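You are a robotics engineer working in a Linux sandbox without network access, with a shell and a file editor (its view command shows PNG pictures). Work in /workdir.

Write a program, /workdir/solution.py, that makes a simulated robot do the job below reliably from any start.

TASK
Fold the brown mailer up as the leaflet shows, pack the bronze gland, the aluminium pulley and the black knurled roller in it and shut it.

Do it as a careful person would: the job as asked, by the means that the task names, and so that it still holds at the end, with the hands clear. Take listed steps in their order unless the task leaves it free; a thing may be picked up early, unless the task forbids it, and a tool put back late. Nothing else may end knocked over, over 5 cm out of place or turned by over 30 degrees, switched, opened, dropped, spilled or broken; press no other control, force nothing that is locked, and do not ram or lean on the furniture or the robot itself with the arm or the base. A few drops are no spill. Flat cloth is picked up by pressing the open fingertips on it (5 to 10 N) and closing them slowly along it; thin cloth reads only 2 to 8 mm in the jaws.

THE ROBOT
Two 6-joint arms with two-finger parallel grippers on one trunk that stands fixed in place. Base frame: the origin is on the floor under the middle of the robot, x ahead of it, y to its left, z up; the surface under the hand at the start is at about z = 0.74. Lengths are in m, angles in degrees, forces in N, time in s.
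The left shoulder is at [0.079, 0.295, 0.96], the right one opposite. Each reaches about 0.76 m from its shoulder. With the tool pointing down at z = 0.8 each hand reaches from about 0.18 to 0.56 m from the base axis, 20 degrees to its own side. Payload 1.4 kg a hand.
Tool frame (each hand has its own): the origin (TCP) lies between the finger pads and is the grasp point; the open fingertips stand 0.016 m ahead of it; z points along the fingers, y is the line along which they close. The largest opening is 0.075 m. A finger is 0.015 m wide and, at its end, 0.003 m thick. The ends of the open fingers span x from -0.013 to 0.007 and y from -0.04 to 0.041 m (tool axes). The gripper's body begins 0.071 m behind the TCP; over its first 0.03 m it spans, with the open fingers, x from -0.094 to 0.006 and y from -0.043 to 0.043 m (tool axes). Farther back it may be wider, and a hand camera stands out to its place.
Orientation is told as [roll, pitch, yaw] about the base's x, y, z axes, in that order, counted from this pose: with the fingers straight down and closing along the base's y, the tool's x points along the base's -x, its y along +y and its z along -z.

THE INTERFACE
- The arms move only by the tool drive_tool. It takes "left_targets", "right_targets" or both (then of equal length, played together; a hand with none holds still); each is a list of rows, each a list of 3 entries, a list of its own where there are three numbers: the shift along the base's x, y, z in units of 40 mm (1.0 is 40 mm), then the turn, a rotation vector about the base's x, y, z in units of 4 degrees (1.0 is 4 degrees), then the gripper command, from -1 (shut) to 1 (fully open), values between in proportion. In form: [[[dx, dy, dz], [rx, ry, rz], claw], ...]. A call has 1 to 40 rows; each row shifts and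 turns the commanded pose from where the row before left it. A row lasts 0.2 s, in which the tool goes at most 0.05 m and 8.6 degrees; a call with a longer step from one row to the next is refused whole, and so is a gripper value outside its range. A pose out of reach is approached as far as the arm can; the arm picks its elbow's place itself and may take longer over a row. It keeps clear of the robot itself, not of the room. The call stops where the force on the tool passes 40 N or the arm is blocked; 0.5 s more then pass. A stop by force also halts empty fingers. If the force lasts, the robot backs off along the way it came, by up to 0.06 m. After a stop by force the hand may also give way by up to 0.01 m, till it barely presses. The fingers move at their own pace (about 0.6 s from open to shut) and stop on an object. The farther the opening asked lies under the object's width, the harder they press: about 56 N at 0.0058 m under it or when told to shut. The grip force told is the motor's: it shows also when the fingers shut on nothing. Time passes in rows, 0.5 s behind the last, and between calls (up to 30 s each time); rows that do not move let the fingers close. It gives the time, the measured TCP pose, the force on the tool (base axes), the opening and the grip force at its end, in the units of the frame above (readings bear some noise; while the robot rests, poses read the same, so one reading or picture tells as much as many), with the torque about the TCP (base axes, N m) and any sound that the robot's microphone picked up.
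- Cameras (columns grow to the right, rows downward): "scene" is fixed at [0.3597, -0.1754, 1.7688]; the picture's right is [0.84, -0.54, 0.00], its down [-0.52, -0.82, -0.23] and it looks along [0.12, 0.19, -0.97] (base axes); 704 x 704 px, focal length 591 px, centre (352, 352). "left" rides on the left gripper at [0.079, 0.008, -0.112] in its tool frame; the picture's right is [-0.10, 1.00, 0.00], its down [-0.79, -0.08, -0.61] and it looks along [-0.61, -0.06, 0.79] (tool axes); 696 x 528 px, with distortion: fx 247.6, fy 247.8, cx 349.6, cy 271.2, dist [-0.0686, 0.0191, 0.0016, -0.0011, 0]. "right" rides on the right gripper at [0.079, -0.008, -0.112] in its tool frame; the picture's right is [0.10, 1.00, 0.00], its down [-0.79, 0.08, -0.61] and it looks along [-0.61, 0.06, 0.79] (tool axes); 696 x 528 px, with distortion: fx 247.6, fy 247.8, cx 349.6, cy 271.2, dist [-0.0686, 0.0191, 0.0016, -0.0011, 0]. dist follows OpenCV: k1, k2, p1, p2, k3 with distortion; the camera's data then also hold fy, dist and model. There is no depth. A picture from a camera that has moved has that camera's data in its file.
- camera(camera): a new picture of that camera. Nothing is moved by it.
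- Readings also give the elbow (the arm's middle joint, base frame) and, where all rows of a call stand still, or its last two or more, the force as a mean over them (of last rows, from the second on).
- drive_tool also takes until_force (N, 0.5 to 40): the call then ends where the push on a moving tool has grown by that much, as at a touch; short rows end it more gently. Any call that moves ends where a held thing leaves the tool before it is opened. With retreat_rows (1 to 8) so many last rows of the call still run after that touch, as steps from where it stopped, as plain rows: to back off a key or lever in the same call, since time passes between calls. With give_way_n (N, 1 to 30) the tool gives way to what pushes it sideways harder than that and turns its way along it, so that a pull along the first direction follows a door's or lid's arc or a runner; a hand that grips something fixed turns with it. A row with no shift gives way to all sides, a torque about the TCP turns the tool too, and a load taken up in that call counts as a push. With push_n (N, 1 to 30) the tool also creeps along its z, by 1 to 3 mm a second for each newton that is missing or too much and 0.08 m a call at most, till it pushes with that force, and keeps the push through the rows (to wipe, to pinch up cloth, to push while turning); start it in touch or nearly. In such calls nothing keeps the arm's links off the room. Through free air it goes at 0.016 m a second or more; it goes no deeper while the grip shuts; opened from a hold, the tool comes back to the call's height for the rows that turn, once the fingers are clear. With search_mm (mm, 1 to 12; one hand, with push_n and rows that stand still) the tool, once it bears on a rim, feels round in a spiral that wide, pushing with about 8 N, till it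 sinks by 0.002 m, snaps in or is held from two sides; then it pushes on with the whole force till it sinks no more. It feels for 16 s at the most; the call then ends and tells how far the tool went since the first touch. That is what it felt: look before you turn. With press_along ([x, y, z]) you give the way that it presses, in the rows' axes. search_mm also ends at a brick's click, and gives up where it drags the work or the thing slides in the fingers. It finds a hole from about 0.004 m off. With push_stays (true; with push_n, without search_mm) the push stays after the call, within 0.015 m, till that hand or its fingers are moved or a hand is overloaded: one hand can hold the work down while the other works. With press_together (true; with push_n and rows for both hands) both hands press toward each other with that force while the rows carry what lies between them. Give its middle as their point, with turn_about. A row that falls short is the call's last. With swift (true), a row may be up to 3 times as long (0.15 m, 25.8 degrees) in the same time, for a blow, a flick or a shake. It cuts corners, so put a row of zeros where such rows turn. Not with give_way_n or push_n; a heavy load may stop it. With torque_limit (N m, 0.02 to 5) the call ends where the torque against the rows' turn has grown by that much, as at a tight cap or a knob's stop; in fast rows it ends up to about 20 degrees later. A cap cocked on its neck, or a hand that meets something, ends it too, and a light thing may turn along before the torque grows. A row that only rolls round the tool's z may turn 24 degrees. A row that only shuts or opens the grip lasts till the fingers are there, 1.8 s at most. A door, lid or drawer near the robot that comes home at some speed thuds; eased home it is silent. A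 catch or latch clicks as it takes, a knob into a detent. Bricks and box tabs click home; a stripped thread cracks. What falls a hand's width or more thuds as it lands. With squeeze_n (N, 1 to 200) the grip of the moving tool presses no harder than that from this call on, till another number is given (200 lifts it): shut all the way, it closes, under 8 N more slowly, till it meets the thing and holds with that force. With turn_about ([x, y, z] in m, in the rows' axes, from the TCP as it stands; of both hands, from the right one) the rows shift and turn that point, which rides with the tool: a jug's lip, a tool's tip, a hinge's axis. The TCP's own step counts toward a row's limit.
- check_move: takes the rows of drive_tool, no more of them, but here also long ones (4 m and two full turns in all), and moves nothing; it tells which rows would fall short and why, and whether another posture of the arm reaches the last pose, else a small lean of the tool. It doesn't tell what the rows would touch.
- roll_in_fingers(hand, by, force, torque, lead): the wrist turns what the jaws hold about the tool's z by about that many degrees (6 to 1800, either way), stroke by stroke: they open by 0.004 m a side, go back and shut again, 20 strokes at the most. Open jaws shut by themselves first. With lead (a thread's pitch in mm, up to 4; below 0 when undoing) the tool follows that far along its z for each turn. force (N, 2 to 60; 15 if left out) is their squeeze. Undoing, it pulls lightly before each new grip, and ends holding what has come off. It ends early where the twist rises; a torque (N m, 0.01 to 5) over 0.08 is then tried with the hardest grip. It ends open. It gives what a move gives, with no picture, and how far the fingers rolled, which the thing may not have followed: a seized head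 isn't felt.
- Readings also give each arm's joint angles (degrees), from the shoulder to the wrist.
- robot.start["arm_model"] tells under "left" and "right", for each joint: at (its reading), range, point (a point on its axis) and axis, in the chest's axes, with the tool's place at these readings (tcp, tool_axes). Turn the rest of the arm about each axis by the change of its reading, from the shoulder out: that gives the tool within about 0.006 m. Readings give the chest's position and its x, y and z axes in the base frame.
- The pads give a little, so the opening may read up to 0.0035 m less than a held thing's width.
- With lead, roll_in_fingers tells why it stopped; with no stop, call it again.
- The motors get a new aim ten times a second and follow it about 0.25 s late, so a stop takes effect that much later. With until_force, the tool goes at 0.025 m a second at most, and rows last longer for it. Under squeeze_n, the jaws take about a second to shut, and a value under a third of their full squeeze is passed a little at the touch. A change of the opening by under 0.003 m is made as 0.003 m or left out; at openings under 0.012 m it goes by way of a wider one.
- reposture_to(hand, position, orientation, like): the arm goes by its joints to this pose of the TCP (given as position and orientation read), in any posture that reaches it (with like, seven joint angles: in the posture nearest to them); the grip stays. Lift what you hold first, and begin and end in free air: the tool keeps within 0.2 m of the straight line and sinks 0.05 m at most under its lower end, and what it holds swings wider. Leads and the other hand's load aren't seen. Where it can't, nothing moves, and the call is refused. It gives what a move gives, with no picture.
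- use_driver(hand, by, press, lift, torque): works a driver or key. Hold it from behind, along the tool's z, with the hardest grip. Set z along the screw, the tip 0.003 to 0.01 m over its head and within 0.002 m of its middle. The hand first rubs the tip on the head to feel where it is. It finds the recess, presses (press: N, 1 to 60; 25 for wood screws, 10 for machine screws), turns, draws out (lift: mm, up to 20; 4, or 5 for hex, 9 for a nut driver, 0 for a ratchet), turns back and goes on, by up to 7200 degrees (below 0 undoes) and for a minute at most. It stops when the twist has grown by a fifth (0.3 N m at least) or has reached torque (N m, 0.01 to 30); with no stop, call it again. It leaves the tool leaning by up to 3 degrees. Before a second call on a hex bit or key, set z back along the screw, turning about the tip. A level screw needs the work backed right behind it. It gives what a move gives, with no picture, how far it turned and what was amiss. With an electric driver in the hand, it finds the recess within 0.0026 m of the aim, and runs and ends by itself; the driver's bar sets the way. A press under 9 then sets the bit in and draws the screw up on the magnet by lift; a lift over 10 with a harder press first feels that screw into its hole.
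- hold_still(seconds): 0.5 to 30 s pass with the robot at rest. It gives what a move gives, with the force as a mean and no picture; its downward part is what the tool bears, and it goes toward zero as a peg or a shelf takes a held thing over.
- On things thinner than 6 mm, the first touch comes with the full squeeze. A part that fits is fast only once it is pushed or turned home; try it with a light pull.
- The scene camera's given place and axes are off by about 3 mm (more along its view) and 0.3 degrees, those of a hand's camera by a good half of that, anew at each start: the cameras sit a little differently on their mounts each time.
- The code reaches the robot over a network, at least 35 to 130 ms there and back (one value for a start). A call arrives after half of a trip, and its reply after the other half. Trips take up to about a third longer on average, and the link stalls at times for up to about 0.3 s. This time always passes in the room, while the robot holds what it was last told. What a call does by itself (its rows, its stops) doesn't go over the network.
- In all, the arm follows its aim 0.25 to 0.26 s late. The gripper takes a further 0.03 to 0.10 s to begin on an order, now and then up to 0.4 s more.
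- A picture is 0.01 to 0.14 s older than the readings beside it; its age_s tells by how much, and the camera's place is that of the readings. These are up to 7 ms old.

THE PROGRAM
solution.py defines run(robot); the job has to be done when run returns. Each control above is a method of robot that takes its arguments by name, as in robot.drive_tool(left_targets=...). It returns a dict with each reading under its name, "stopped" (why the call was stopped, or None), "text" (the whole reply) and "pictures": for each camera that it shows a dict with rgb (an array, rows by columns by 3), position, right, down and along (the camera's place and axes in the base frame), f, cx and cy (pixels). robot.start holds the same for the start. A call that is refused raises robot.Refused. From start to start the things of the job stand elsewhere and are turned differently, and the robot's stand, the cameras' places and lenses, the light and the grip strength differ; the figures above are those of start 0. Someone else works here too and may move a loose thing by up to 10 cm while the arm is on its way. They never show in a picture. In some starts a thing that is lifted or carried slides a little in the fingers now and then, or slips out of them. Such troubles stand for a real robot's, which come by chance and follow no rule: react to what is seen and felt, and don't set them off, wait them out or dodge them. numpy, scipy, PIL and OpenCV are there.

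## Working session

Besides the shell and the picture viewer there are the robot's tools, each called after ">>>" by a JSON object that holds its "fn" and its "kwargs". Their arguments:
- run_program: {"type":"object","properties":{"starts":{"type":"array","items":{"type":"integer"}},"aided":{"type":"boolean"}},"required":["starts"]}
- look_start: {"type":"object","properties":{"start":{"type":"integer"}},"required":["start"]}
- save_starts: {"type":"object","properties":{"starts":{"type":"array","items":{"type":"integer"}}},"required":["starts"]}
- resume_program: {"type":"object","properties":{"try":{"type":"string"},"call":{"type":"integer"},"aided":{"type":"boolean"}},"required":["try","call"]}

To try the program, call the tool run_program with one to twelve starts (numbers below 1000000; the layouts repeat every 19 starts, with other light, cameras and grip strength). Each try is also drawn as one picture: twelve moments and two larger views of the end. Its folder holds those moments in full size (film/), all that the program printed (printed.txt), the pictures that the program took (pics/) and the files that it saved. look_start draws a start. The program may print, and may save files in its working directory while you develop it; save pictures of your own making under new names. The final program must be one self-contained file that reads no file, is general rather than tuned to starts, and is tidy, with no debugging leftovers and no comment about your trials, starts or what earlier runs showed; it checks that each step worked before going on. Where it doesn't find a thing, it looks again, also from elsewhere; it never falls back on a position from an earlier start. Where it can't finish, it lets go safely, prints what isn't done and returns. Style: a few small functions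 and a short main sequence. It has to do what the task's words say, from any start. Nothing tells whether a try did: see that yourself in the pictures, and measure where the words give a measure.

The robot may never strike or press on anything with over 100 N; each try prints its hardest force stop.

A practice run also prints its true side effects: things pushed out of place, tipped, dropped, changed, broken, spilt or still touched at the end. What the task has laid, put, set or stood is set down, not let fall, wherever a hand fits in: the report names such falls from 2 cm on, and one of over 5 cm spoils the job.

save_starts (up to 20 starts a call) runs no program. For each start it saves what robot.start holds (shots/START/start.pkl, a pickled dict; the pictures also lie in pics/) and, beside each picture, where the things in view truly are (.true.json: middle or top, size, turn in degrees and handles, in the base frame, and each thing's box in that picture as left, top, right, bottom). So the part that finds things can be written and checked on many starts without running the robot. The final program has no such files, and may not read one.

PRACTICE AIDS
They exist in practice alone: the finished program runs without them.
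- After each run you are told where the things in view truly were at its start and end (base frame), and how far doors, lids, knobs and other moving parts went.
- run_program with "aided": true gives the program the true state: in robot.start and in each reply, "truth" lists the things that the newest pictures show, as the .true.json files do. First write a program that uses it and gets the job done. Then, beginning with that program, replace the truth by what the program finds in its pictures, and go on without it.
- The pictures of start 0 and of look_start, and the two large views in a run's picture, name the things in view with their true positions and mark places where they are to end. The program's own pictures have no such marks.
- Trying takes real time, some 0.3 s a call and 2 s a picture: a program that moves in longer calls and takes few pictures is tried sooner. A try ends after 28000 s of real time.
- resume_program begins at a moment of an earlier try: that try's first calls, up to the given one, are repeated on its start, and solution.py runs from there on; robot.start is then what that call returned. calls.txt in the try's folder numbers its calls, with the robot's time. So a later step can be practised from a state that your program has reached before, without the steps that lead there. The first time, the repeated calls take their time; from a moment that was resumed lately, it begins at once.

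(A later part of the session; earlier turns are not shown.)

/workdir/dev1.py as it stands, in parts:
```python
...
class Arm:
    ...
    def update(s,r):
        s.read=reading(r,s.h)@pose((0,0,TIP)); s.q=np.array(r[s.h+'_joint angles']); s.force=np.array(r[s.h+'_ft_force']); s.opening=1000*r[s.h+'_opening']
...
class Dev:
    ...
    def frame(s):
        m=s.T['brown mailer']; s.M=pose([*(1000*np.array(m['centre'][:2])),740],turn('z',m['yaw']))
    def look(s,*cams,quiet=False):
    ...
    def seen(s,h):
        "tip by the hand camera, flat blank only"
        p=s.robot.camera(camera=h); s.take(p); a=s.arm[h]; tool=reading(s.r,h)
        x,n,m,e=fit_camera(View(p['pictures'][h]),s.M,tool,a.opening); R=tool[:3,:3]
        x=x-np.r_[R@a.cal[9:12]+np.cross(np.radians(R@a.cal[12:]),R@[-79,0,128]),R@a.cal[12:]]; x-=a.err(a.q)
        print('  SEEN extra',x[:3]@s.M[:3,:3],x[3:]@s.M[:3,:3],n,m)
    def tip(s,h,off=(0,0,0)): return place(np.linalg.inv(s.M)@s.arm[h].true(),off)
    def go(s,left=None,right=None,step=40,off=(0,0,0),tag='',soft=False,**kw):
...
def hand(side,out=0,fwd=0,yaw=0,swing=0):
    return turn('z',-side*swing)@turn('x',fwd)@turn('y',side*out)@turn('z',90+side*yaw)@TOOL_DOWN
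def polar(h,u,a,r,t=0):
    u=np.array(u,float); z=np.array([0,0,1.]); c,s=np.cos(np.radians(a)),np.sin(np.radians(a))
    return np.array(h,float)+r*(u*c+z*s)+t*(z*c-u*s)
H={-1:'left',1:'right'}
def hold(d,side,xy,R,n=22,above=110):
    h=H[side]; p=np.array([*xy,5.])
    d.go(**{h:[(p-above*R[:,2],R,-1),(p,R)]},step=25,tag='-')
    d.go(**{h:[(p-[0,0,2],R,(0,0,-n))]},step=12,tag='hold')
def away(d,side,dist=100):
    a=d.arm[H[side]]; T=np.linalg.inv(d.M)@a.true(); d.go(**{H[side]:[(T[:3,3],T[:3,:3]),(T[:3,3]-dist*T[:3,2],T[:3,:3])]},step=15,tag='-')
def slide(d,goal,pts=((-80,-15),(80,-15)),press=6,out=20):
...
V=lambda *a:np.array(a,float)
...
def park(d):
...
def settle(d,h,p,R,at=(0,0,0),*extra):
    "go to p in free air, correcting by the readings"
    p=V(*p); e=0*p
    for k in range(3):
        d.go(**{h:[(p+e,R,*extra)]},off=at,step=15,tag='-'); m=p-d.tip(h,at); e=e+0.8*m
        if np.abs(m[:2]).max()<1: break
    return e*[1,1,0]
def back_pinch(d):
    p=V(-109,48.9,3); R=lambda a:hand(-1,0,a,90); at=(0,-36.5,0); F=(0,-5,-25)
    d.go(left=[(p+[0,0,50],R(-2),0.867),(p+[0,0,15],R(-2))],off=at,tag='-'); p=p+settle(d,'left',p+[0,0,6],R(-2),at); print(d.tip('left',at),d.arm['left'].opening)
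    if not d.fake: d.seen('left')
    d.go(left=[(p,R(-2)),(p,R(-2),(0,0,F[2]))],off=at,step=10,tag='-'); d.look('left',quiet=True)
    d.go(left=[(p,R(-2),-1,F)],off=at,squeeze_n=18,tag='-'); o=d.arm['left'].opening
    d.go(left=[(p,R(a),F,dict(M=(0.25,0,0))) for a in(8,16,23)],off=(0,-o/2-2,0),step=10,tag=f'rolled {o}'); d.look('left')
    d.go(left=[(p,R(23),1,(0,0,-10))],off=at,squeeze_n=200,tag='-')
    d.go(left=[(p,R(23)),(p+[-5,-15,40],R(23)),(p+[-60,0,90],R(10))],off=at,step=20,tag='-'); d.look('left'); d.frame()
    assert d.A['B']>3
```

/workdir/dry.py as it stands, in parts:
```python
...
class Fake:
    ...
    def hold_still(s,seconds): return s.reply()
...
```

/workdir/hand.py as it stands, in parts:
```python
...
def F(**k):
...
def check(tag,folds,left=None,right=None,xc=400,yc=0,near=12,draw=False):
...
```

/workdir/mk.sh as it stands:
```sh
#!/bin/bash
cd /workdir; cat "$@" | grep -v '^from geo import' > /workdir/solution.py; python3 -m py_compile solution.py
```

View /workdir/start0/pics/000_scene.png

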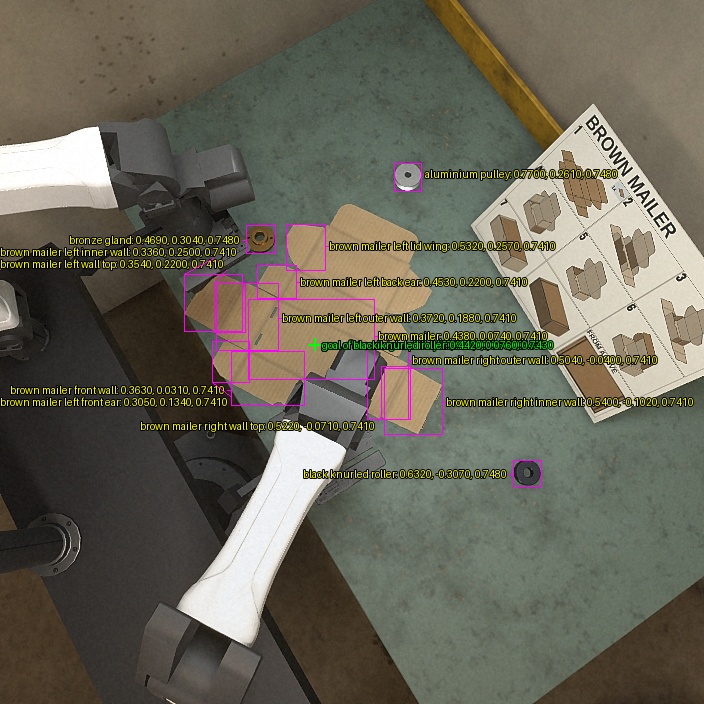

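```bash
cd /workdir; cat hand.py; cat off.py; cat mont.py; cat /tmp/c.py; ls runs | tail -5; cat runs/036*/printed.txt
```

```text
from geo import *
from cal import ARM
from scipy.spatial import ConvexHull
np.set_printoptions(precision=0,suppress=True,linewidth=200)
JOINTS=[0,1,3,4,5,6]
def down(yaw=0,lean=0,toward=0): return turn('z',toward)@turn('y',-lean)@turn('z',-toward)@turn('z',yaw)@TOOL_DOWN
def rotvec(R): return Rotation.from_matrix(R).as_rotvec(degrees=True)
def box(x0,x1,y0,y1,z0,z1): return np.array([(x,y,z) for x in(x0,x1) for y in(y0,y1) for z in(z0,z1)],float)
def cyl(c,axis,r,h0,h1,n=10):
    axis=np.array(axis,float); axis=axis/np.linalg.norm(axis); u=np.cross(axis,[.3,.5,.8]); u/=np.linalg.norm(u); v=np.cross(axis,u)
    return np.array([np.array(c)+h*axis+r*(np.cos(a)*u+np.sin(a)*v) for h in(h0,h1) for a in np.arange(n)*2*np.pi/n])
FZ=[(16,-6,5,2),(0,-18,6,5),(-20,-42,6,10),(-40,-70,6,20),(-55,-90,6,30),(-71,-92,6,30)]
def hand_parts(opening):
    "convex parts in the TCP frame"
    g=opening/2; P={}
    for s in(-1,1):
        for i,(a,b) in enumerate(zip(FZ,FZ[1:])):
            P[f'f{i}{"-+"[s>0]}']=np.array([(x,s*(g+y),z) for z,x0,x1,t in(a,b) for x in(x0,x1) for y in(0,t)],float)
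    P['body']=box(-94,6,-45,45,-101,-71); P['motor']=cyl((-44,0,0),(0,0,-1),29,101,200)
    c=np.array([79,0,-112.]); al=np.array([-.61,0,.79]); dn=np.array([-.79,0,-.61])
    P['cam']=np.array([c+a*al+b*dn+[0,y,0] for a in(0,-20) for b in(-11,11) for y in(-20,20)])
    P['stick']=box(-20,75,-10,10,-126,-118)
    return P
def ik(h,T,q=None):
    m=ARM[h]; q=np.array(m['at'] if q is None else q,float)
    for i in range(60):
        P,A,F=joint_axes(m,q); F=F@pose((0,0,TIP)); J=np.r_[np.cross(np.radians(A),F[:3,3]-P).T,3*A.T][:,JOINTS]
        e=np.r_[T[:3,3]-F[:3,3],3*rotvec(T[:3,:3]@F[:3,:3].T)]
        if np.abs(e).max()<0.2: break
        dq=np.linalg.solve(J.T@J+1e-2*np.eye(6),J.T@e); q[JOINTS]+=dq*min(1,15/np.abs(dq).max())
        q=np.clip(q,*np.array(m['range']).T)
    return q,np.abs(e).max()
def arm_parts(h,M,p,R,opening=0):
    T=M@pose(p,R); q,e=ik(h,T); P,A,F=joint_axes(ARM[h],q); I=np.linalg.inv(M)
    parts={n:place(pose(p,R)@pose((0,0,-TIP)),v) for n,v in hand_parts(opening).items()}
    if e<1:
        L=np.linalg.norm(P[4]-P[3])
        for n,v in dict(drum=cyl(P[5],A[5],34,-5,47),j4=cyl(P[4],A[4],34,-35,35),fore=cyl(P[3],P[4]-P[3],30,0,L),upper=cyl(P[1],P[3]-P[1],35,0,264)).items(): parts[n]=place(I,v)
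    lim=np.array(ARM[h]['range']); marg=np.minimum(q-lim[:,0],lim[:,1]-q)[JOINTS]
    return parts,q[JOINTS],e,marg.min()
def outline_pts(o,step=5):
    o=np.array(o,float); lo,hi=o.min(0),o.max(0)
    G=[(x,y) for x in np.arange(lo[0],hi[0],step) for y in np.arange(lo[1],hi[1],step) if cv2.pointPolygonTest(np.float32(o),(x,y),False)>0]
    for a,b in zip(o,np.roll(o,-1,0)): G+=list(np.linspace(a,b,int(np.linalg.norm(b-a)/2)+2))
    return np.c_[np.array(G),np.zeros(len(G))]
PTS={n:outline_pts(v[3]) for n,v in PANELS.items()}
def sd(hull,pts): E=ConvexHull(hull).equations; return (pts@E[:,:3].T+E[:,3]).max(1).min()
def dense(v):
    i,j=np.triu_indices(len(v),1); return np.vstack([v]+[v[i]*t+v[j]*(1-t) for t in(.25,.5,.75)])
def F(**k):
    "F=front B=back L=lid Fl=flap; e,o,t,i,w with optional l/r prefix"
    full={'e':['front ear','back ear'],'fe':['front ear'],'be':['back ear'],'o':['outer'],'t':['top'],'i':['inner'],'w':['wing']}; out={}
    for n,a in k.items():
        if n in('F','B','L','Fl'): out[dict(F='front',B='back',L='lid',Fl='flap')[n]]=a; continue
        sides=['left','right']
        if n not in full: sides=[dict(l='left',r='right')[n[0]]]; n=n[1:]
        for s in sides:
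            for w in full[n]: out[f'{s} {w}']=a
    return out
SCENES=[]
def check(tag,folds,left=None,right=None,xc=400,yc=0,near=12,draw=False):
    M=pose((xc,yc,740),turn('z',-90)); PP=panel_poses(folds); pts={n:place(PP[n],PTS[n]) for n in PANELS}; out=[]; A={}
    plate=place(np.linalg.inv(M),box(-100,178,-450,450,800,890)); trunk=place(np.linalg.inv(M),box(-100,150,-200,200,890,1200))
    for h,w in(('left',left),('right',right)):
        if w is None: continue
        parts,q,e,marg=arm_parts(h,M,*w); A[h]=parts; s=f'{h[0].upper()}:'+(f' UNREACH {e:.0f} {q}' if e>1 else f' lim{marg:.0f}{q}' if marg<10 else '')
        for n,P in pts.items():
            d,k=min((sd(v,P)-1.5,k) for k,v in parts.items())
            if d<near: s+=f' {"".join(x[0] for x in n.split()) if " " in n else n}/{k}={d:.0f}'
        d,k=min((v[:,2].min(),k) for k,v in parts.items() if k[:2] not in('f0','f1'))
        if d<near: s+=f' table/{k}={d:.0f}'
        d,k=min((min(sd(plate,dense(v)),sd(trunk,dense(v))),k) for k,v in parts.items() if k!='upper')
        if d<25: s+=f' plate/{k}={d:.0f}'
        out.append(s)
    if len(A)==2:
        d,k=min((min(sd(v,dense(u)),sd(u,dense(v))),a+'-'+b) for a,v in A['left'].items() for b,u in A['right'].items() if np.linalg.norm(v.mean(0)-u.mean(0))<220) if any(np.linalg.norm(v.mean(0)-u.mean(0))<220 for v in A['left'].values() for u in A['right'].values()) else (99,'')
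        if d<20: out.append(f'hands {k}={d:.0f}')
    print(tag,' | '.join(out))
    if draw: SCENES.append((tag,PP,A))
def render(w=400):
    rows=[]
    for tag,PP,A in SCENES:
        ims=[]
        for ax,c in[(((1,0,0),(0,0,-1)),(0,0,140)),(((0,1,0),(0,0,-1)),(0,0,140)),(((1,0,0),(0,-1,0)),(0,20,0))]:
            im=np.full((int(w*.75),w,3),255,np.uint8); f=lambda P:np.round(((P-c)@np.array(ax).T*w/520+[w/2,w*.375])*16).astype(np.int32)
            for n,v in PANELS.items(): cv2.polylines(im,[f(place(PP[n],np.c_[np.array(v[3],float),np.zeros(len(v[3]))]))],True,(30,90,160),1,cv2.LINE_AA,4)
            for h,parts in A.items():
                for k,v in parts.items():
                    if k!='upper': cv2.polylines(im,[cv2.convexHull(f(v))],True,(200,60,0) if h=='left' else (0,140,0),1,cv2.LINE_AA,4)
            cv2.putText(im,tag,(3,12),0,.4,(0,0,0)); ims.append(im)
        rows.append(np.hstack(ims))
    cv2.imwrite('/workdir/v/a.png',np.vstack(rows))
def hand(side,out=0,fwd=0,yaw=0,swing=0):
    "side -1 left/+1 right; yaw 0: default (closing along X), 90: body side inward (closing along Y); out: hand leans outward; fwd: hand leans toward robot; swing: about Z, + = fingers point toward lid"
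    return turn('z',-side*swing)@turn('x',fwd)@turn('y',side*out)@turn('z',90+side*yaw)@TOOL_DOWN
def arcp(r,a): return r*np.cos(np.radians(a)),1.5+r*np.sin(np.radians(a))
import json,glob,os,pickle,cv2,numpy as np
np.set_printoptions(precision=1,suppress=True,linewidth=200)
def loadpic(f):
    f=f[:-4] if f.endswith('.png') else f
    c={k:(np.array(v) if isinstance(v,list) else v) for k,v in json.load(open(f+'.json')).items()}; c['rgb']=cv2.imread(f+'.png')[...,::-1].copy(); return c
def rundir(r): return sorted(glob.glob('/workdir/runs/*'))[-1] if r=='last' else sorted(glob.glob(f'/workdir/runs/{r}*'))[-1]
def truth(s):
    T={}
    for c in ['scene','left','right']:
        for t in json.load(open(f'/workdir/shots/{s}/pics/000_{c}.true.json'))['things']: T[t['name']]=t
    return T
def truepose(T):
    from geo import PANELS,pose,turn
    A=[[0,0]];B=[T['brown mailer']['centre'][:2]]
    C={'front ear':(118.8,-85.7),'back ear':(118.8,85.7),'outer wall':(131.4,0),'wall top':(167.8,0),'inner wall':(203.5,0),'lid wing':(111.2,172.5)}
    for n,t in T.items():
        w=n.split()[2:]
        if w and w[0] in('left','right'): x,y=C[' '.join(w[1:])]; A.append([x if w[0]=='right' else -x,y]); B.append(t['centre'][:2])
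    A=np.array(A,float);B=1000*np.array(B); a=A-A.mean(0); b=B-B.mean(0)
    yaw=np.degrees(np.arctan2((a[:,0]*b[:,1]-a[:,1]*b[:,0]).sum(),(a*b).sum())); R=turn('z',yaw)
    return pose([*(B.mean(0)-R[:2,:2]@A.mean(0)),740],R)
import sys,glob,os
from PIL import Image,ImageDraw
run=sys.argv[1]
if run=='last': run=sorted(glob.glob('/workdir/runs/*'))[-1]
elif not os.path.isdir(run): run=sorted(glob.glob(f'/workdir/runs/{run}*'))[-1]
pat=sys.argv[2] if len(sys.argv)>2 else ''
sl=eval('slice('+sys.argv[3]+')') if len(sys.argv)>3 else slice(None)
cols=int(sys.argv[4]) if len(sys.argv)>4 else 3
w=int(sys.argv[5]) if len(sys.argv)>5 else 520
F=[f for f in sorted(glob.glob(run+'/pics/*.png'),key=lambda f:(int(os.path.basename(f).split('_')[0]),f)) if any(p in os.path.basename(f) for p in pat.split(',')) and '/000_' not in f][sl]
ims=[Image.open(f) for f in F]; ims=[i.resize((w,int(i.height*w/i.width)),Image.LANCZOS) for i in ims]
h=max(i.height for i in ims)
W=Image.new('RGB',(cols*w,h*((len(F)+cols-1)//cols)))
for k,(f,i) in enumerate(zip(F,ims)):
    ImageDraw.Draw(i).text((3,3),os.path.basename(f),fill=(255,255,0)); W.paste(i,((k%cols)*w,(k//cols)*h))
W.save('/workdir/v/a.png'); print(run,len(F))
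import sys; sys.path.insert(0,'/workdir')
from hand import *
V=lambda *a:np.array(a,float)
def polar(h,u,a,r,t=0):
    u=np.array(u,float); z=np.array([0,0,1.]); c,s=np.cos(np.radians(a)),np.sin(np.radians(a))
    return np.array(h,float)+r*(u*c+z*s)+t*(z*c-u*s)
032_start10
033_start10
034_start10
035_start10
036_start10
  GAP right [6.2 1.8 3.1]
slid [0.361, 0.045, 0.742] -95.0
[-108.5   48.8   10.8] 70.2
  SEEN extra [-1.5 -0.4 -0.3] [0.2 0.  0.7] 216 230
OFFSET left [-117.2   35.3  -70.1] [ -5.    0.4 -25. ]
rolled 68.5 l [-110.3   39.    -3.2] F[-0.2  4.7 23.7] o64
  LOOK [0. 0.] -95.0 tilt 0 B=25 lbe=8
  LOOK [0. 0.] -95.0 tilt 3 
under l [-71.7 240.8   5.7] F[-0.2 -1.2  0.7] o0
  LOOK [1. 0.] -95.0 tilt 3 B=4 Lid=-1
  GAP right [-4.  -4.9 -8.2]
hold r [ 69.4 -30.6   7.1] F[ 0.7  0.7 14.6] o0
 l [-69.  151.5 152.7] F[ 0.8 -2.5  0.3] o0
  LOOK [0. 0.] -96.0 tilt 0 B=3 Lid=-2
 l [-66.9  35.5 185.5] F[-0.1  1.3  0. ] o0
  LOOK [0. 0.] -96.0 tilt 0 B=3
 l [-129.3  206.3  104.9] F[ 1.  -2.7  0.3] o0
  LOOK [0. 0.] -96.0 tilt 0 B=3 Lid=-2
  LOOK [0. 0.] -96.0 tilt 2 B=4 Lid=-2
hold r [161.5  -2.1   0.4] F[ 0.3  0.9 20.6] o0
  GAP left [  27.6  -79.2 -115.5]
 l [-131.1  206.5   87.4] F[ 0.2 -0.9  1. ] o0 : row 2 (row 2: the arm can't take that pose from this posture; short by 0.012 m and 1.0 degrees)
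  GAP left [ 20.6 -77.9 -33.4]
 l [-130.4  207.9   87.6] F[-0.1 -0.2 -0.6] o0 : row 1 (row 1: the arm can't take that pose from this posture; short by 0.011 m and 1.0 degrees)
  LOOK [0. 0.] -96.0 tilt 0 Lid=-2
 l [-51.9  62.8 187.5] F[ 0.7 -2.5 -0.3] o0
  LOOK [0. 0.] -96.0 tilt 0 B=4
 l [-53.5 -51.7 137.9] F[-0.3  0.4 -0.2] o0
  LOOK [0. 0.] -96.0 tilt 0 B=4
  LOOK [0. 0.] -96.0 tilt 0 B=4
  GAP left [23.4  0.2 -8.8]
 l [-52.1 132.9 170.7] F[ 0.7 -1.8 -1.1] o0 : row 18 (row 18: joint 4 at its end (1 is at the shoulder); short by 0.013 m and 1.0 degrees)
  LOOK [0. 0.] -96.0 tilt 0 B=4 Lid=-2
 l [-54.1 -90.2  37. ] F[-0.2 -0.5 -1.3] o0
  LOOK [0. 0.] -96.0 tilt 0 
 l [-109.7  127.4  175.4] F[-1.4  3.9  0.7] o0
  LOOK [0. 0.] -96.0 tilt 0 B=4
```

```bash
cd /workdir; python3 - <<'E'
s=open('dev1.py').read()
i=s.index('def back_pinch')
s=s[:i]+'''def back_pinch(d,side,then):
    h=H[side]; p=V(109*side,48.9,3); R=lambda a:hand(side,0,a,90); at=(0,36.5*side,0); F=(0,-5,-25); go=lambda *w,**k:d.go(**{h:list(w)},**k)
    go((p+[0,0,50],R(-2),0.867),(p+[0,0,15],R(-2)),off=at,tag='-'); p=p+settle(d,h,p+[0,0,6],R(-2),at); print(d.tip(h,at),d.arm[h].opening)
    if not d.fake: d.seen(h)
    go((p,R(-2)),(p,R(-2),(0,0,F[2])),off=at,step=10,tag='-')
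    go((p,R(-2),-1,F),off=at,squeeze_n=18,tag='-'); o=d.arm[h].opening
    go(*[(p,R(a),F,dict(M=(0.25,0,0))) for a in(8,15,20)],off=(0,side*(o/2+2),0),step=10,tag=f'rolled {o}'); d.look(h)
    assert d.A['B']>10
    then()
    go((p,R(20),1,(0,0,-10)),off=at,squeeze_n=200,tag='-')
    go((p,R(20)),(p+[5*side,-25,45],R(20)),off=at,step=20,tag='-'); d.look(h)
I=np.interp
'''
open('dev1.py','w').write(s)
E
cat > e.py <<'E'
def run(robot):
    d=Dev(robot,10); park(d); slide(d,(350,30,-86),pts=((-200,0),(200,0)),press=8)
    R=lambda a:hand(-1,60,0,0,I(a,[0,60,100],[22,5,-5])); C=lambda a,X=-62:(polar((X,54,1.5),(0,1,0),a,186,-8),R(a))
    d.go(left=[(V(-150,150,90),R(0),-1),(V(-130,235,60),R(0))],tag='-')
    def under(): d.go(left=[C(6,-120),C(6),C(13)],step=20,tag='under'); d.look('left')
    back_pinch(d,1,under)
    hold(d,1,(70,-25),hand(1,50,0,90,22),above=70,n=15); d.look('left','right'); d.frame(); assert d.A['B']>8
    for A in((20,30,45,60),(75,90,98)):
        d.go(left=[C(a) for a in A],step=15); d.look('left','right','scene')
    d.go(left=[C(a) for a in(90,75,60,45,36)]+[C(36,-130)],step=15); d.look('left','right','scene')
    away(d,1,60); d.look('left','right','scene'); d.frame(); a0=d.A['B']; assert a0>25
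    hold(d,1,(158,0),hand(1,35,0,0),above=70,n=20)
    R=lambda a:hand(-1,I(a,[45,110,170],[68,62,35]),0,I(a,[100,150],[0,80]),I(a,[45,90,140,170],[8,-8,-20,-10]))
    C=lambda a,X=-55:(polar((X,54,1.5),(0,1,0),a,I(a,[110,160],[190,150]),-8),R(a))
    S=lambda a:(C(a,-110)[0],hand(-1,62,0,0,20))
    d.go(left=[S(a0-10),C(a0-10)],step=15)
    for A in((a0+5,a0+15),(80,90),(100,110,120,130)):
        d.go(left=[C(a) for a in A],step=15); d.look('left','right','scene')
    d.go(left=[C(a) for a in(115,100,85,70,60)],step=15); d.look('left','right','scene')
    d.go(left=[C(a) for a in range(70,131,10)],step=15); d.look('left','right','scene')
    robot.hold_still(seconds=30); d.look('left','right','scene')
    d.go(left=[C(a) for a in(115,100,85,70,60)],step=15); d.look('left','right','scene')
    d.go(left=[C(a) for a in range(70,171,10)],step=15); d.look('left','right','scene')
    d.go(left=[C(a) for a in range(160,69,-10)]+[S(70)],step=15); d.look('left','right','scene')
E
./mk.sh geo.py fit0.py cal.py dev1.py e.py; python3 dry.py 10
```

```text
dry ok 50 calls 118 sOFFSET right [-112.2  -48.3  -66. ] [ -5.   -0.3 -25. ]
```

>>> {"fn": "run_program", "kwargs": {"starts": [10], "aided": true}}

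```text
start 10: the program ran to its end; ended at 167 s after 114 calls; force stops 0; side effects: parts mailer right side is still touched; picture: runs/037_start10/film.png
truly, at the start (base frame, m): brown mailer middle [0.371, 0.037, 0.741], turned -101.0 degrees; bronze gland middle [0.336, 0.265, 0.748], turned -47.0 degrees; brown mailer inside top [0.375, 0.036, 0.743], turned -101.0 degrees; aluminium pulley middle [0.535, 0.243, 0.748], turned -148.0 degrees; black knurled roller middle [0.556, -0.235, 0.748], turned 101.0 degrees; brown mailer right outer wall middle [0.346, -0.092, 0.741], turned to -0.0 degrees (shut 90.0, open 0.0); brown mailer left front ear middle [0.31, 0.17, 0.741], turned to -0.0 degrees (shut 90.0, open 0.0); brown mailer right wall top middle [0.339, -0.128, 0.741], turned to 0.0 degrees (shut 90.0, open 0.0); brown mailer left outer wall middle [0.397, 0.166, 0.741], turned to -0.0 degrees (shut 90.0, open 0.0); brown mailer left wall top middle [0.404, 0.201, 0.741], turned to 0.0 degrees (shut 90.0, open 0.0); brown mailer right front ear middle [0.265, -0.064, 0.741], turned to -0.0 degrees (shut 90.0, open 0.0); brown mailer right inner wall middle [0.333, -0.163, 0.741], turned to 0.0 degrees (shut 90.0, open 0.0); brown mailer left inner wall middle [0.41, 0.236, 0.741], turned to 0.0 degrees (shut 90.0, open 0.0); brown mailer right back ear middle [0.433, -0.096, 0.741], turned to 0.0 degrees (shut 90.0, open 0.0); brown mailer left back ear middle [0.478, 0.137, 0.741], turned to 0.0 degrees (shut 90.0, open 0.0); brown mailer front wall middle [0.286, 0.053, 0.741], turned to 0.0 degrees (shut 90.0, open 0.0)
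truly, at the end (base frame, m): brown mailer middle [0.357, 0.03, 0.742], turned -95.0 degrees; bronze gland middle [0.351, 0.438, 0.748], turned -27.0 degrees; brown mailer inside top [0.361, 0.03, 0.743], turned -95.0 degrees; aluminium pulley middle [0.452, 0.442, 0.748], turned -122.0 degrees; brown mailer right wall top middle [0.341, -0.137, 0.741], turned to 0.4 degrees (shut 90.0, open 0.0); brown mailer right inner wall middle [0.338, -0.173, 0.742], turned to 0.1 degrees (shut 90.0, open 0.0); brown mailer right outer wall middle [0.345, -0.101, 0.741], turned to -0.0 degrees (shut 90.0, open 0.0); brown mailer right back ear middle [0.406, -0.094, 0.772], turned to -1.2 degrees (shut 90.0, open 0.0); brown mailer left lid wing middle [0.424, 0.136, 0.858], turned to 0.0 degrees (shut 90.0, open 0.0); brown mailer right front ear middle [0.261, -0.08, 0.743], turned to 1.4 degrees (shut 90.0, open 0.0); brown mailer right lid wing middle [0.403, -0.086, 0.858], turned to 0.0 degrees (shut 90.0, open 0.0); brown mailer tuck flap middle [0.399, 0.026, 0.939], turned to 0.0 degrees (shut 90.0, open 0.0); brown mailer lid middle [0.413, 0.025, 0.858], turned to 20.4 degrees (shut 90.0, open 0.0); brown mailer left back ear middle [0.428, 0.143, 0.772], turned to -1.2 degrees (shut 90.0, open 0.0); brown mailer back wall middle [0.417, 0.025, 0.774], turned to 79.6 degrees (shut 90.0, open 0.0); brown mailer front wall middle [0.271, 0.038, 0.742], turned to 1.0 degrees (shut 90.0, open 0.0)
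truly, parts that move: brown mailer right outer wall turns from 90 (shut) to 0 (open) degrees: -0 at the start, -0 to 3 on the way, -0 at the end; brown mailer left front ear turns from 90 (shut) to 0 (open) degrees: -0 at the start, -0 to -0 on the way, 0 at the end; brown mailer right wall top turns from 90 (shut) to 0 (open) degrees: 0 at the start, -0.1 to 0.4 on the way, 0.4 at the end; brown mailer left outer wall turns from 90 (shut) to 0 (open) degrees: -0 at the start, -0 to -0 on the way, -0 at the end; brown mailer left wall top turns from 90 (shut) to 0 (open) degrees: 0 at the start, -0.1 to 0 on the way, -0 at the end; brown mailer right front ear turns from 90 (shut) to 0 (open) degrees: -0 at the start, -0 to 2.8 on the way, 1.4 at the end; brown mailer right inner wall turns from 90 (shut) to 0 (open) degrees: 0 at the start, 0 to 0.1 on the way, 0.1 at the end; brown mailer left inner wall turns from 90 (shut) to 0 (open) degrees: 0 at the start, 0 to 0.1 on the way, 0 at the end
slid [0.359, 0.033, 0.742] -93.0
[109.4  49.3  13. ] 69.8
  SEEN extra [ 2.5 -1.2 -1.6] [-0.1 -0.3 -0.4] 220 230
rolled 67.8 r [107.4  40.7  -1.2] F[-1.2  6.2 20.3] o63
  LOOK [ 0. -0.] -93.0 tilt 0 B=22 rbe=9
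  GAP left [ 2.9 -0.2  6.8]
under l [-62.  233.8  28.9] F[ 1.   0.3 -0.6] o0
  LOOK [ 0. -1.] -93.0 tilt 0 B=21 rbe=9
  LOOK [ 1. -4.] -94.0 tilt 1 B=10 Lid=2 rbe=1 rfe=1
  GAP right [-2.4 -5.4 -8.6]
hold r [ 66.9 -31.    7.3] F[-0.9  0.5 14.8] o0
  LOOK [ 1. -4.] -94.0 tilt 0 B=12 F=1 Lid=3 rbe=1 rfe=1
  GAP left [-3.9 -7.9 13.7]
 l [-70.2 157.  145. ] F[-0.3 -2.4 -1.3] o0
  LOOK [1. 2.] -95.0 tilt 0 B=53 F=1 Lid=10 rbe=1 rfe=1
 l [-63.7  41.7 184.5] F[ 0.2  3.7 -0.1] o0
  LOOK [2. 2.] -95.0 tilt 0 B=92 F=1 Lid=9 rbe=1 rfe=1
 l [-129.7  209.4  107. ] F[ 1.3 -5.3 -0.4] o0
  LOOK [2. 2.] -95.0 tilt 0 B=40 F=1 rbe=1 rfe=1
  LOOK [2. 2.] -95.0 tilt 0 B=40 F=1 rbe=1 rfe=1
hold r [160.9  -3.3   0.5] F[ 1.4 -0.6 20.6] o0
 l [-57.  223.2  90.2] F[-0.2 -3.6  0.9] o0
 l [-57.4 172.4 145.9] F[-0.1 -1.6  0.5] o0
  LOOK [0. 0.] -95.0 tilt 1 B=55 Lid=1 rbe=1 rfe=1
 l [-56.7  65.4 189.3] F[ 0.1  1.4 -0.3] o0
  LOOK [0. 0.] -95.0 tilt 0 B=86 Lid=6 rbe=1 rfe=1
 l [-54.2 -47.7 142.9] F[-0.2  2.1  1. ] o0
  LOOK [0. 0.] -95.0 tilt 0 B=124 Lid=6 rbe=1 rfe=1
 l [-54.6 152.5 165.6] F[ 0.4  0.4 -0.8] o0
  LOOK [0. 0.] -95.0 tilt 0 B=64 F=1 Lid=2 rbe=1 rfe=1
 l [-54.3 -48.3 142.7] F[-0.   3.5  0.5] o0
  LOOK [0. 0.] -95.0 tilt 0 B=125 Lid=5 rbe=1 rfe=1
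  LOOK [0. 0.] -95.0 tilt 0 B=125 Lid=5 rbe=1 rfe=1
 l [-55.3 153.2 164.4] F[ 1.7 -3.3 -0.2] o0
  LOOK [0. 0.] -95.0 tilt 0 B=70 F=1 Lid=1 rbe=1 rfe=1
  GAP left [-10.4   4.6  -9.8]
 l [-51.5 -81.5  45.2] F[-0.9  1.1  2.9] o0
  LOOK [0. 0.] -95.0 tilt 0 F=1 Lid=45 rbe=-6 rfe=1
 l [-109.7  124.6  177. ] F[-0.   2.3 -0.8] o0
  LOOK [0. 0.] -95.0 tilt 0 B=80 F=1 lbe=-1 Lid=20 rbe=-1 rfe=1
```

```bash
cd /workdir; python3 mont.py last left,right,scene "-9,None" 3 480
```

```text
/workdir/runs/037_start10 9
```

View /workdir/v/a.png

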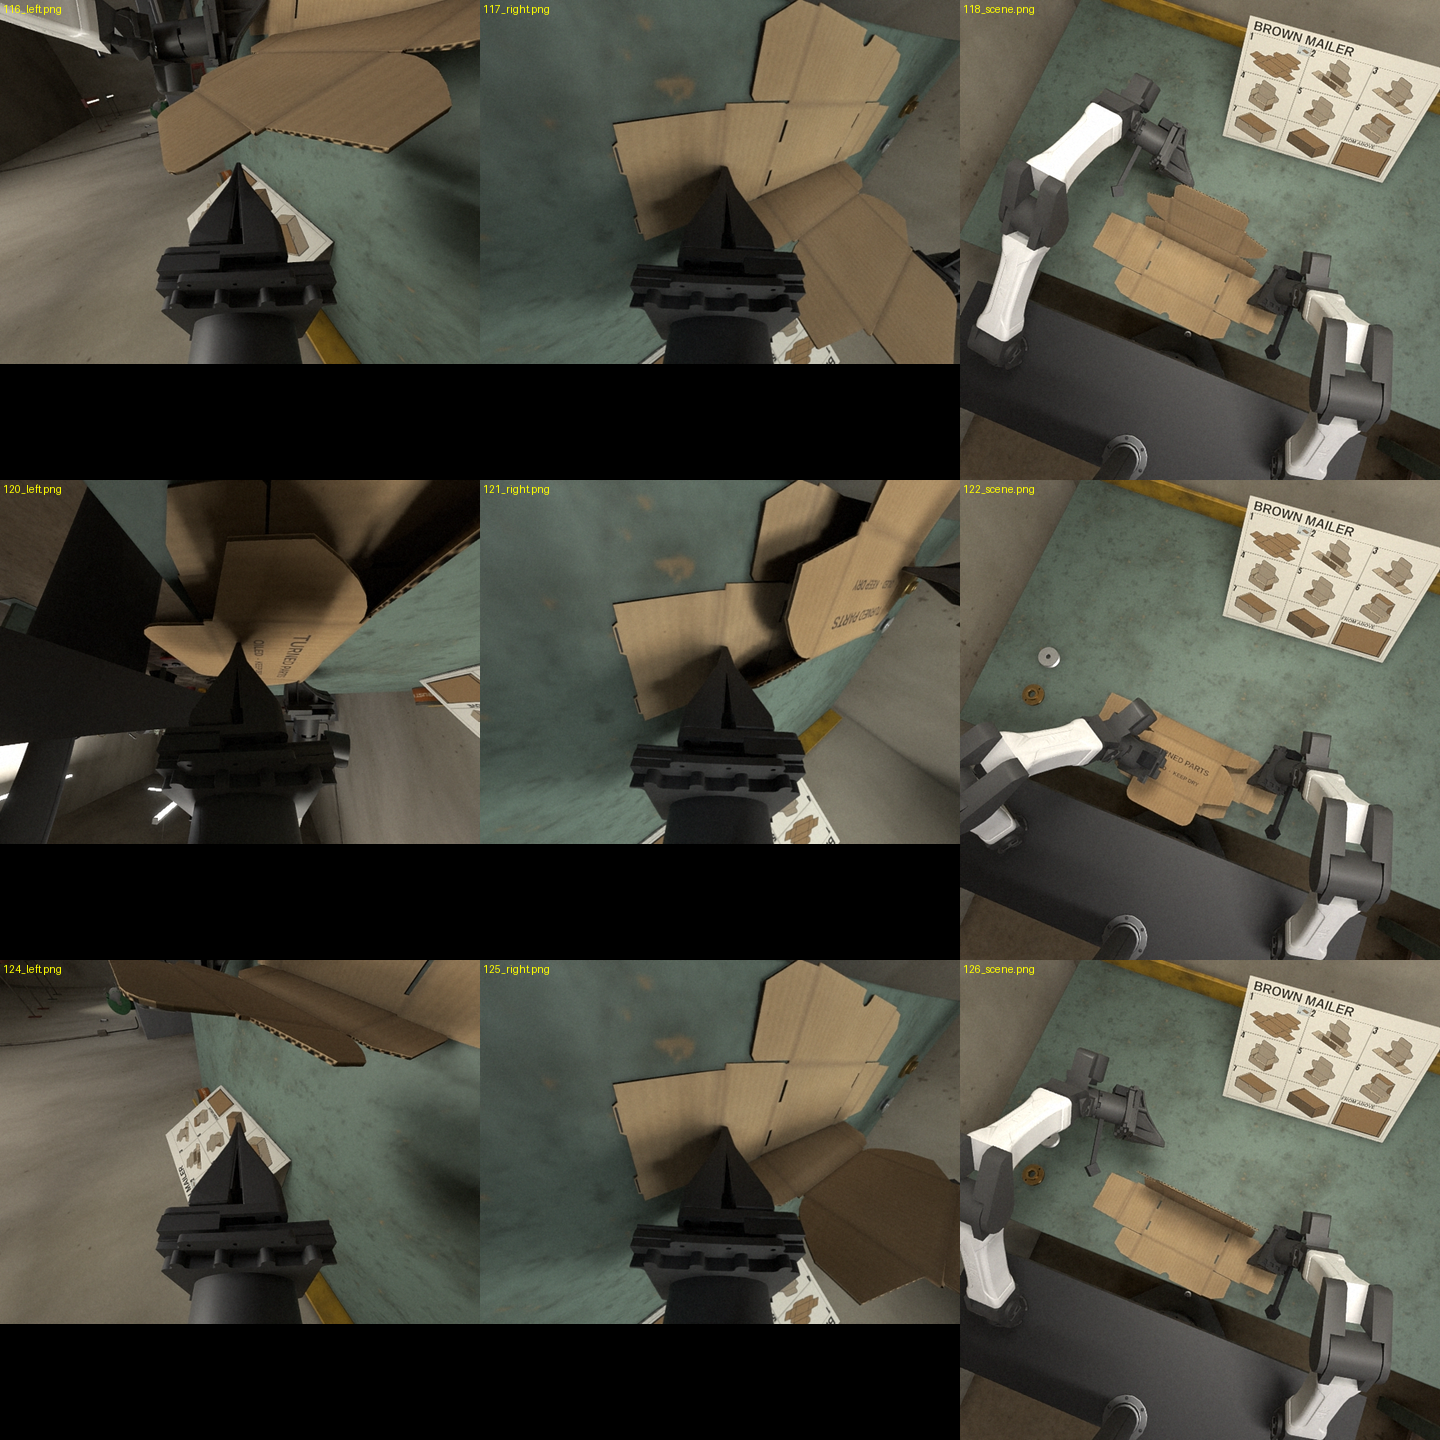

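```bash
cd /workdir; cat runs/037*/calls.txt | awk 'NR>60' | cut -c1-70 | head -60
```

```text
61 78.9 s camera
62 79.0 s camera
63 79.1 s camera
64 81.7 s drive_tool
65 81.8 s camera
66 82.0 s camera
67 82.1 s camera
68 87.0 s drive_tool
69 87.1 s camera
70 87.2 s camera
71 87.3 s camera
72 90.4 s drive_tool
73 90.5 s camera
74 90.6 s camera
75 90.7 s camera
76 94.2 s drive_tool
77 96.0 s drive_tool
78 98.0 s drive_tool
79 100.0 s drive_tool
80 100.1 s camera
81 100.2 s camera
82 100.3 s camera
83 102.8 s drive_tool
84 102.9 s camera
85 103.0 s camera
86 103.1 s camera
87 106.2 s drive_tool
88 106.3 s camera
89 106.4 s camera
90 106.5 s camera
91 110.9 s drive_tool
92 111.0 s camera
93 111.1 s camera
94 111.3 s camera
95 116.3 s drive_tool
96 116.4 s camera
97 116.5 s camera
98 116.6 s camera
99 147.2 s hold_still
100 147.3 s camera
101 147.5 s camera
102 147.6 s camera
103 152.0 s drive_tool
104 152.1 s camera
105 152.3 s camera
106 152.4 s camera
107 159.0 s drive_tool
108 159.1 s camera
109 159.2 s camera
110 159.4 s camera
111 166.2 s drive_tool
112 166.3 s camera
113 166.4 s camera
114 166.5 s camera
```

```bash
cd /workdir; cat > e.py <<'E'
def run(robot):
    d=Dev(robot,10); d.look('left','right','scene'); 
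    if d.fake: d.T['brown mailer'].update(centre=[.357,.03,.741],yaw=-95)
    d.frame(); a0=40; L=lambda:d.look('left','right','scene')
    hold(d,1,(185,0),hand(1,35,0,0),above=70,n=20)
    R=lambda a:hand(-1,I(a,[45,95,130,170],[68,62,30,20]),0,I(a,[95,135],[0,80]),I(a,[45,90,120,170],[8,-8,-25,-10]))
    C=lambda a,X=-55:(polar((X,54,1.5),(0,1,0),a,I(a,[95,130],[190,86]),I(a,[95,130],[-8,-4])),R(a))
    S=lambda a:(C(a,-110)[0],hand(-1,62,0,0,20))
    d.go(left=[S(a0-10),C(a0-10)],step=15)
    for A in((45,60,80,90),(100,110,120,130),(140,),(150,),(160,)):
        d.go(left=[C(a) for a in A],step=15); L()
    d.go(left=[C(a) for a in range(150,59,-10)],step=15); L()
    robot.hold_still(seconds=30); L()
    d.go(left=[C(a) for a in range(70,161,10)],step=15); L()
    d.go(left=[C(a) for a in range(150,59,-10)],step=15); L()
    d.go(left=[C(a) for a in range(70,161,10)],step=15); L()
    robot.hold_still(seconds=30); L()
    d.go(left=[C(a) for a in range(150,59,-10)],step=15); L()
E
./mk.sh geo.py fit0.py cal.py dev1.py e.py; python3 dry.py 10
cat > /tmp/k.py <<'E'
exec(open('/tmp/c.py').read()); I=np.interp
R=lambda a:hand(-1,I(a,[45,95,130,170],[68,62,30,20]),0,I(a,[95,135],[0,80]),I(a,[45,90,120,170],[8,-8,-25,-10]))
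C=lambda a,X=-55:(polar((X,54,1.5),(0,1,0),a,I(a,[95,130],[190,86]),I(a,[95,130],[-8,-4])),R(a))
for a in range(90,171,10): check(a,F(B=a-2),left=(*C(a),0),right=(V(185,0,3),hand(1,35,0,0),0),xc=357,yc=30)
E
python3 /tmp/k.py
```

```text
dry ok 13 calls 49 s
90 L: flap/f1-=-4 | R: rt/f0+=9 ri/f0-=-1
100 L: lid/f0+=1 flap/f0-=-3 | R: rt/f0+=9 ri/f0-=-1
110 L: lid/f0-=-3 flap/f1-=3 lw/f2+=10 | R: rt/f0+=9 ri/f0-=-1
120 L: lid/f0-=-2 lw/f2-=10 | R: rt/f0+=9 ri/f0-=-1
130 L: back/f0+=11 lid/f0-=-2 lw/f0-=12 | R: rt/f0+=9 ri/f0-=-1
140 L: back/f0+=11 lid/f0-=-2 plate/fore=13 | R: rt/f0+=9 ri/f0-=-1
150 L: lid/f0-=-1 plate/fore=9 | R: rt/f0+=9 ri/f0-=-1
160 L: lid/f0-=-1 plate/fore=6 | R: rt/f0+=9 ri/f0-=-1
170 L: lid/f0+=-1 plate/fore=6 | R: rt/f0+=9 ri/f0-=-1
```

>>> {"fn": "resume_program", "kwargs": {"try": "037_start10", "call": 75, "aided": true}}

```text
start 10: the program ran to its end; ended at 204 s after 54 calls; force stops 0; side effects: parts mailer right inner is still touched; picture: runs/038_start10/film.png
truly, at the start (base frame, m): brown mailer middle [0.371, 0.037, 0.741], turned -101.0 degrees; bronze gland middle [0.336, 0.265, 0.748], turned -47.0 degrees; brown mailer inside top [0.375, 0.036, 0.743], turned -101.0 degrees; aluminium pulley middle [0.535, 0.243, 0.748], turned -148.0 degrees; black knurled roller middle [0.556, -0.235, 0.748], turned 101.0 degrees; brown mailer right outer wall middle [0.346, -0.092, 0.741], turned to -0.0 degrees (shut 90.0, open 0.0); brown mailer left front ear middle [0.31, 0.17, 0.741], turned to -0.0 degrees (shut 90.0, open 0.0); brown mailer right wall top middle [0.339, -0.128, 0.741], turned to 0.0 degrees (shut 90.0, open 0.0); brown mailer left outer wall middle [0.397, 0.166, 0.741],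 turned to -0.0 degrees (shut 90.0, open 0.0); brown mailer left wall top middle [0.404, 0.201, 0.741], turned to 0.0 degrees (shut 90.0, open 0.0); brown mailer right front ear middle [0.265, -0.064, 0.741], turned to -0.0 degrees (shut 90.0, open 0.0); brown mailer right inner wall middle [0.333, -0.163, 0.741], turned to 0.0 degrees (shut 90.0, open 0.0); brown mailer left inner wall middle [0.41, 0.236, 0.741], turned to 0.0 degrees (shut 90.0, open 0.0); brown mailer right back ear middle [0.433, -0.096, 0.741], turned to 0.0 degrees (shut 90.0, open 0.0); brown mailer left back ear middle [0.478, 0.137, 0.741], turned to 0.0 degrees (shut 90.0, open 0.0); brown mailer front wall middle [0.286, 0.053, 0.741], turned to 0.0 degrees (shut 90.0, open 0.0)
truly, at the end (base frame, m): brown mailer middle [0.354, 0.031, 0.742], turned -95.0 degrees; bronze gland middle [0.351, 0.438, 0.748], turned -27.0 degrees; brown mailer inside top [0.358, 0.03, 0.743], turned -95.0 degrees; aluminium pulley middle [0.452, 0.442, 0.748], turned -122.0 degrees; black knurled roller middle [0.381, -0.436, 0.748], turned 71.0 degrees; brown mailer right inner wall middle [0.338, -0.172, 0.741], turned to 0.3 degrees (shut 90.0, open 0.0); brown mailer right wall top middle [0.341, -0.137, 0.741], turned to -0.3 degrees (shut 90.0, open 0.0); brown mailer right outer wall middle [0.344, -0.1, 0.742], turned to 0.0 degrees (shut 90.0, open 0.0); brown mailer right back ear middle [0.403, -0.093, 0.773], turned to -1.2 degrees (shut 90.0, open 0.0); brown mailer left lid wing middle [0.432, 0.136, 0.859], turned to 0.0 degrees (shut 90.0, open 0.0); brown mailer tuck flap middle [0.432, 0.024, 0.94], turned to -0.0 degrees (shut 90.0, open 0.0); brown mailer right front ear middle [0.26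, -0.081, 0.743], turned to 1.3 degrees (shut 90.0, open 0.0); brown mailer lid middle [0.423, 0.025, 0.859], turned to 1.4 degrees (shut 90.0, open 0.0); brown mailer right lid wing middle [0.414, -0.086, 0.859], turned to 0.0 degrees (shut 90.0, open 0.0); brown mailer left back ear middle [0.423, 0.144, 0.773], turned to -1.2 degrees (shut 90.0, open 0.0); brown mailer back wall middle [0.413, 0.026, 0.774], turned to 82.2 degrees (shut 90.0, open 0.0)
truly, parts that move: brown mailer right outer wall turns from 90 (shut) to 0 (open) degrees: -0 at the start, -0 to 3 on the way, 0 at the end; brown mailer left front ear turns from 90 (shut) to 0 (open) degrees: -0 at the start, -0 to -0 on the way, 0 at the end; brown mailer right wall top turns from 90 (shut) to 0 (open) degrees: 0 at the start, -0.3 to 0 on the way, -0.3 at the end; brown mailer left outer wall turns from 90 (shut) to 0 (open) degrees: -0 at the start, -0 to -0 on the way, -0 at the end; brown mailer left wall top turns from 90 (shut) to 0 (open) degrees: 0 at the start, -0.1 to 0 on the way, -0 at the end; brown mailer right front ear turns from 90 (shut) to 0 (open) degrees: -0 at the start, -0 to 2.8 on the way, 1.3 at the end; brown mailer right inner wall turns from 90 (shut) to 0 (open) degrees: 0 at the start, 0 to 0.3 on the way, 0.3 at the end; brown mailer left inner wall turns from 90 (shut) to 0 (open) degrees: 0 at the start, 0 to 0.1 on the way, 0 at the end
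  LOOK [0. 0.] -95.0 tilt 0 B=40 F=1 rbe=1 rfe=1
hold r [190.2  -3.5  -0.2] F[ 0.3 -1.3 19.9] o0
 l [-56.6 223.   87.5] F[-0.2  3.6 -1.7] o0
 l [-56.6  64.9 185.9] F[-0.8  3.6 -0.1] o0
  LOOK [0. 0.] -95.0 tilt 0 B=86 Lid=5 rbe=1 rfe=1
 l [-53.3  11.2  72.3] F[-0.4  4.3  0.7] o0
  LOOK [0. 0.] -95.0 tilt 0 B=124 Lid=3 rbe=1 rfe=1
  GAP left [-10.    3.1  -2.5]
 l [-53.    1.   62.3] F[0.8 2.1 1.2] o0
  LOOK [0. 0.] -95.0 tilt 0 B=133 Lid=3 rfe=1
 l [-51.2   0.3  56.4] F[-0.1  4.6  3.9] o0
  LOOK [0. 0.] -95.0 tilt 0 B=137 lbe=-2 Lid=4 rbe=-2 rfe=1
 l [-49.2   1.5  50.7] F[-0.7  2.9  7.6] o0
  LOOK [0. 0.] -95.0 tilt 0 B=139 lbe=-6 Lid=3 rbe=-6 rfe=1
 l [-55.5 152.3 161.7] F[ 1.4 -4.8 -0.1] o0
  LOOK [0. 0.] -95.0 tilt 0 B=73 lbe=-1 Lid=1 rbe=-1 rfe=1
  LOOK [0. 0.] -95.0 tilt 0 B=73 lbe=-1 Lid=1 rbe=-1 rfe=1
 l [-48.8   3.2  49.7] F[-1.4  3.   6.3] o0
  LOOK [0. 0.] -95.0 tilt 0 B=139 lbe=-6 Lid=3 rbe=-6 rfe=1
 l [-54.9 153.5 161.2] F[ 0.5  1.3 -1.1] o0
  LOOK [ 0. -1.] -95.0 tilt 0 B=76 lbe=-1 Lid=1 rbe=-1 rfe=1
 l [-48.7   3.   48.3] F[0.1 2.8 8.3] o0
  LOOK [ 0. -1.] -95.0 tilt 0 B=139 lbe=-5 Lid=2 rbe=-5 rfe=1
  LOOK [ 0. -1.] -95.0 tilt 0 B=141 lbe=-10 Lid=2 rbe=-10 rfe=1
 l [-55.4 152.5 161.5] F[ 0.2  0.5 -0.1] o0
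  LOOK [-1. -3.] -95.0 tilt 0 B=82 lbe=-1 Lid=1 rbe=-1 rfe=1
```

```bash
cd /workdir; python3 - <<'E'
s=open('e.py').read()
i=s.index('    for A in((45')
s=s[:i]+'''    d.go(left=[C(a) for a in(45,60,80,90,100,110,120,130,140)],step=15); L()
    for n in(0,1,2,4,8):
        for k in range(n): robot.hold_still(seconds=30)
        d.look('left','right'); d.go(left=[C(a) for a in range(130,59,-10)],step=25,tag='-'); d.look('right'); print(d.r['time'])
        d.go(left=[C(a) for a in range(70,141,10)],step=25,tag='-')
'''
open('e.py','w').write(s)
E
./mk.sh geo.py fit0.py cal.py dev1.py e.py
```

```text
(no output)
```

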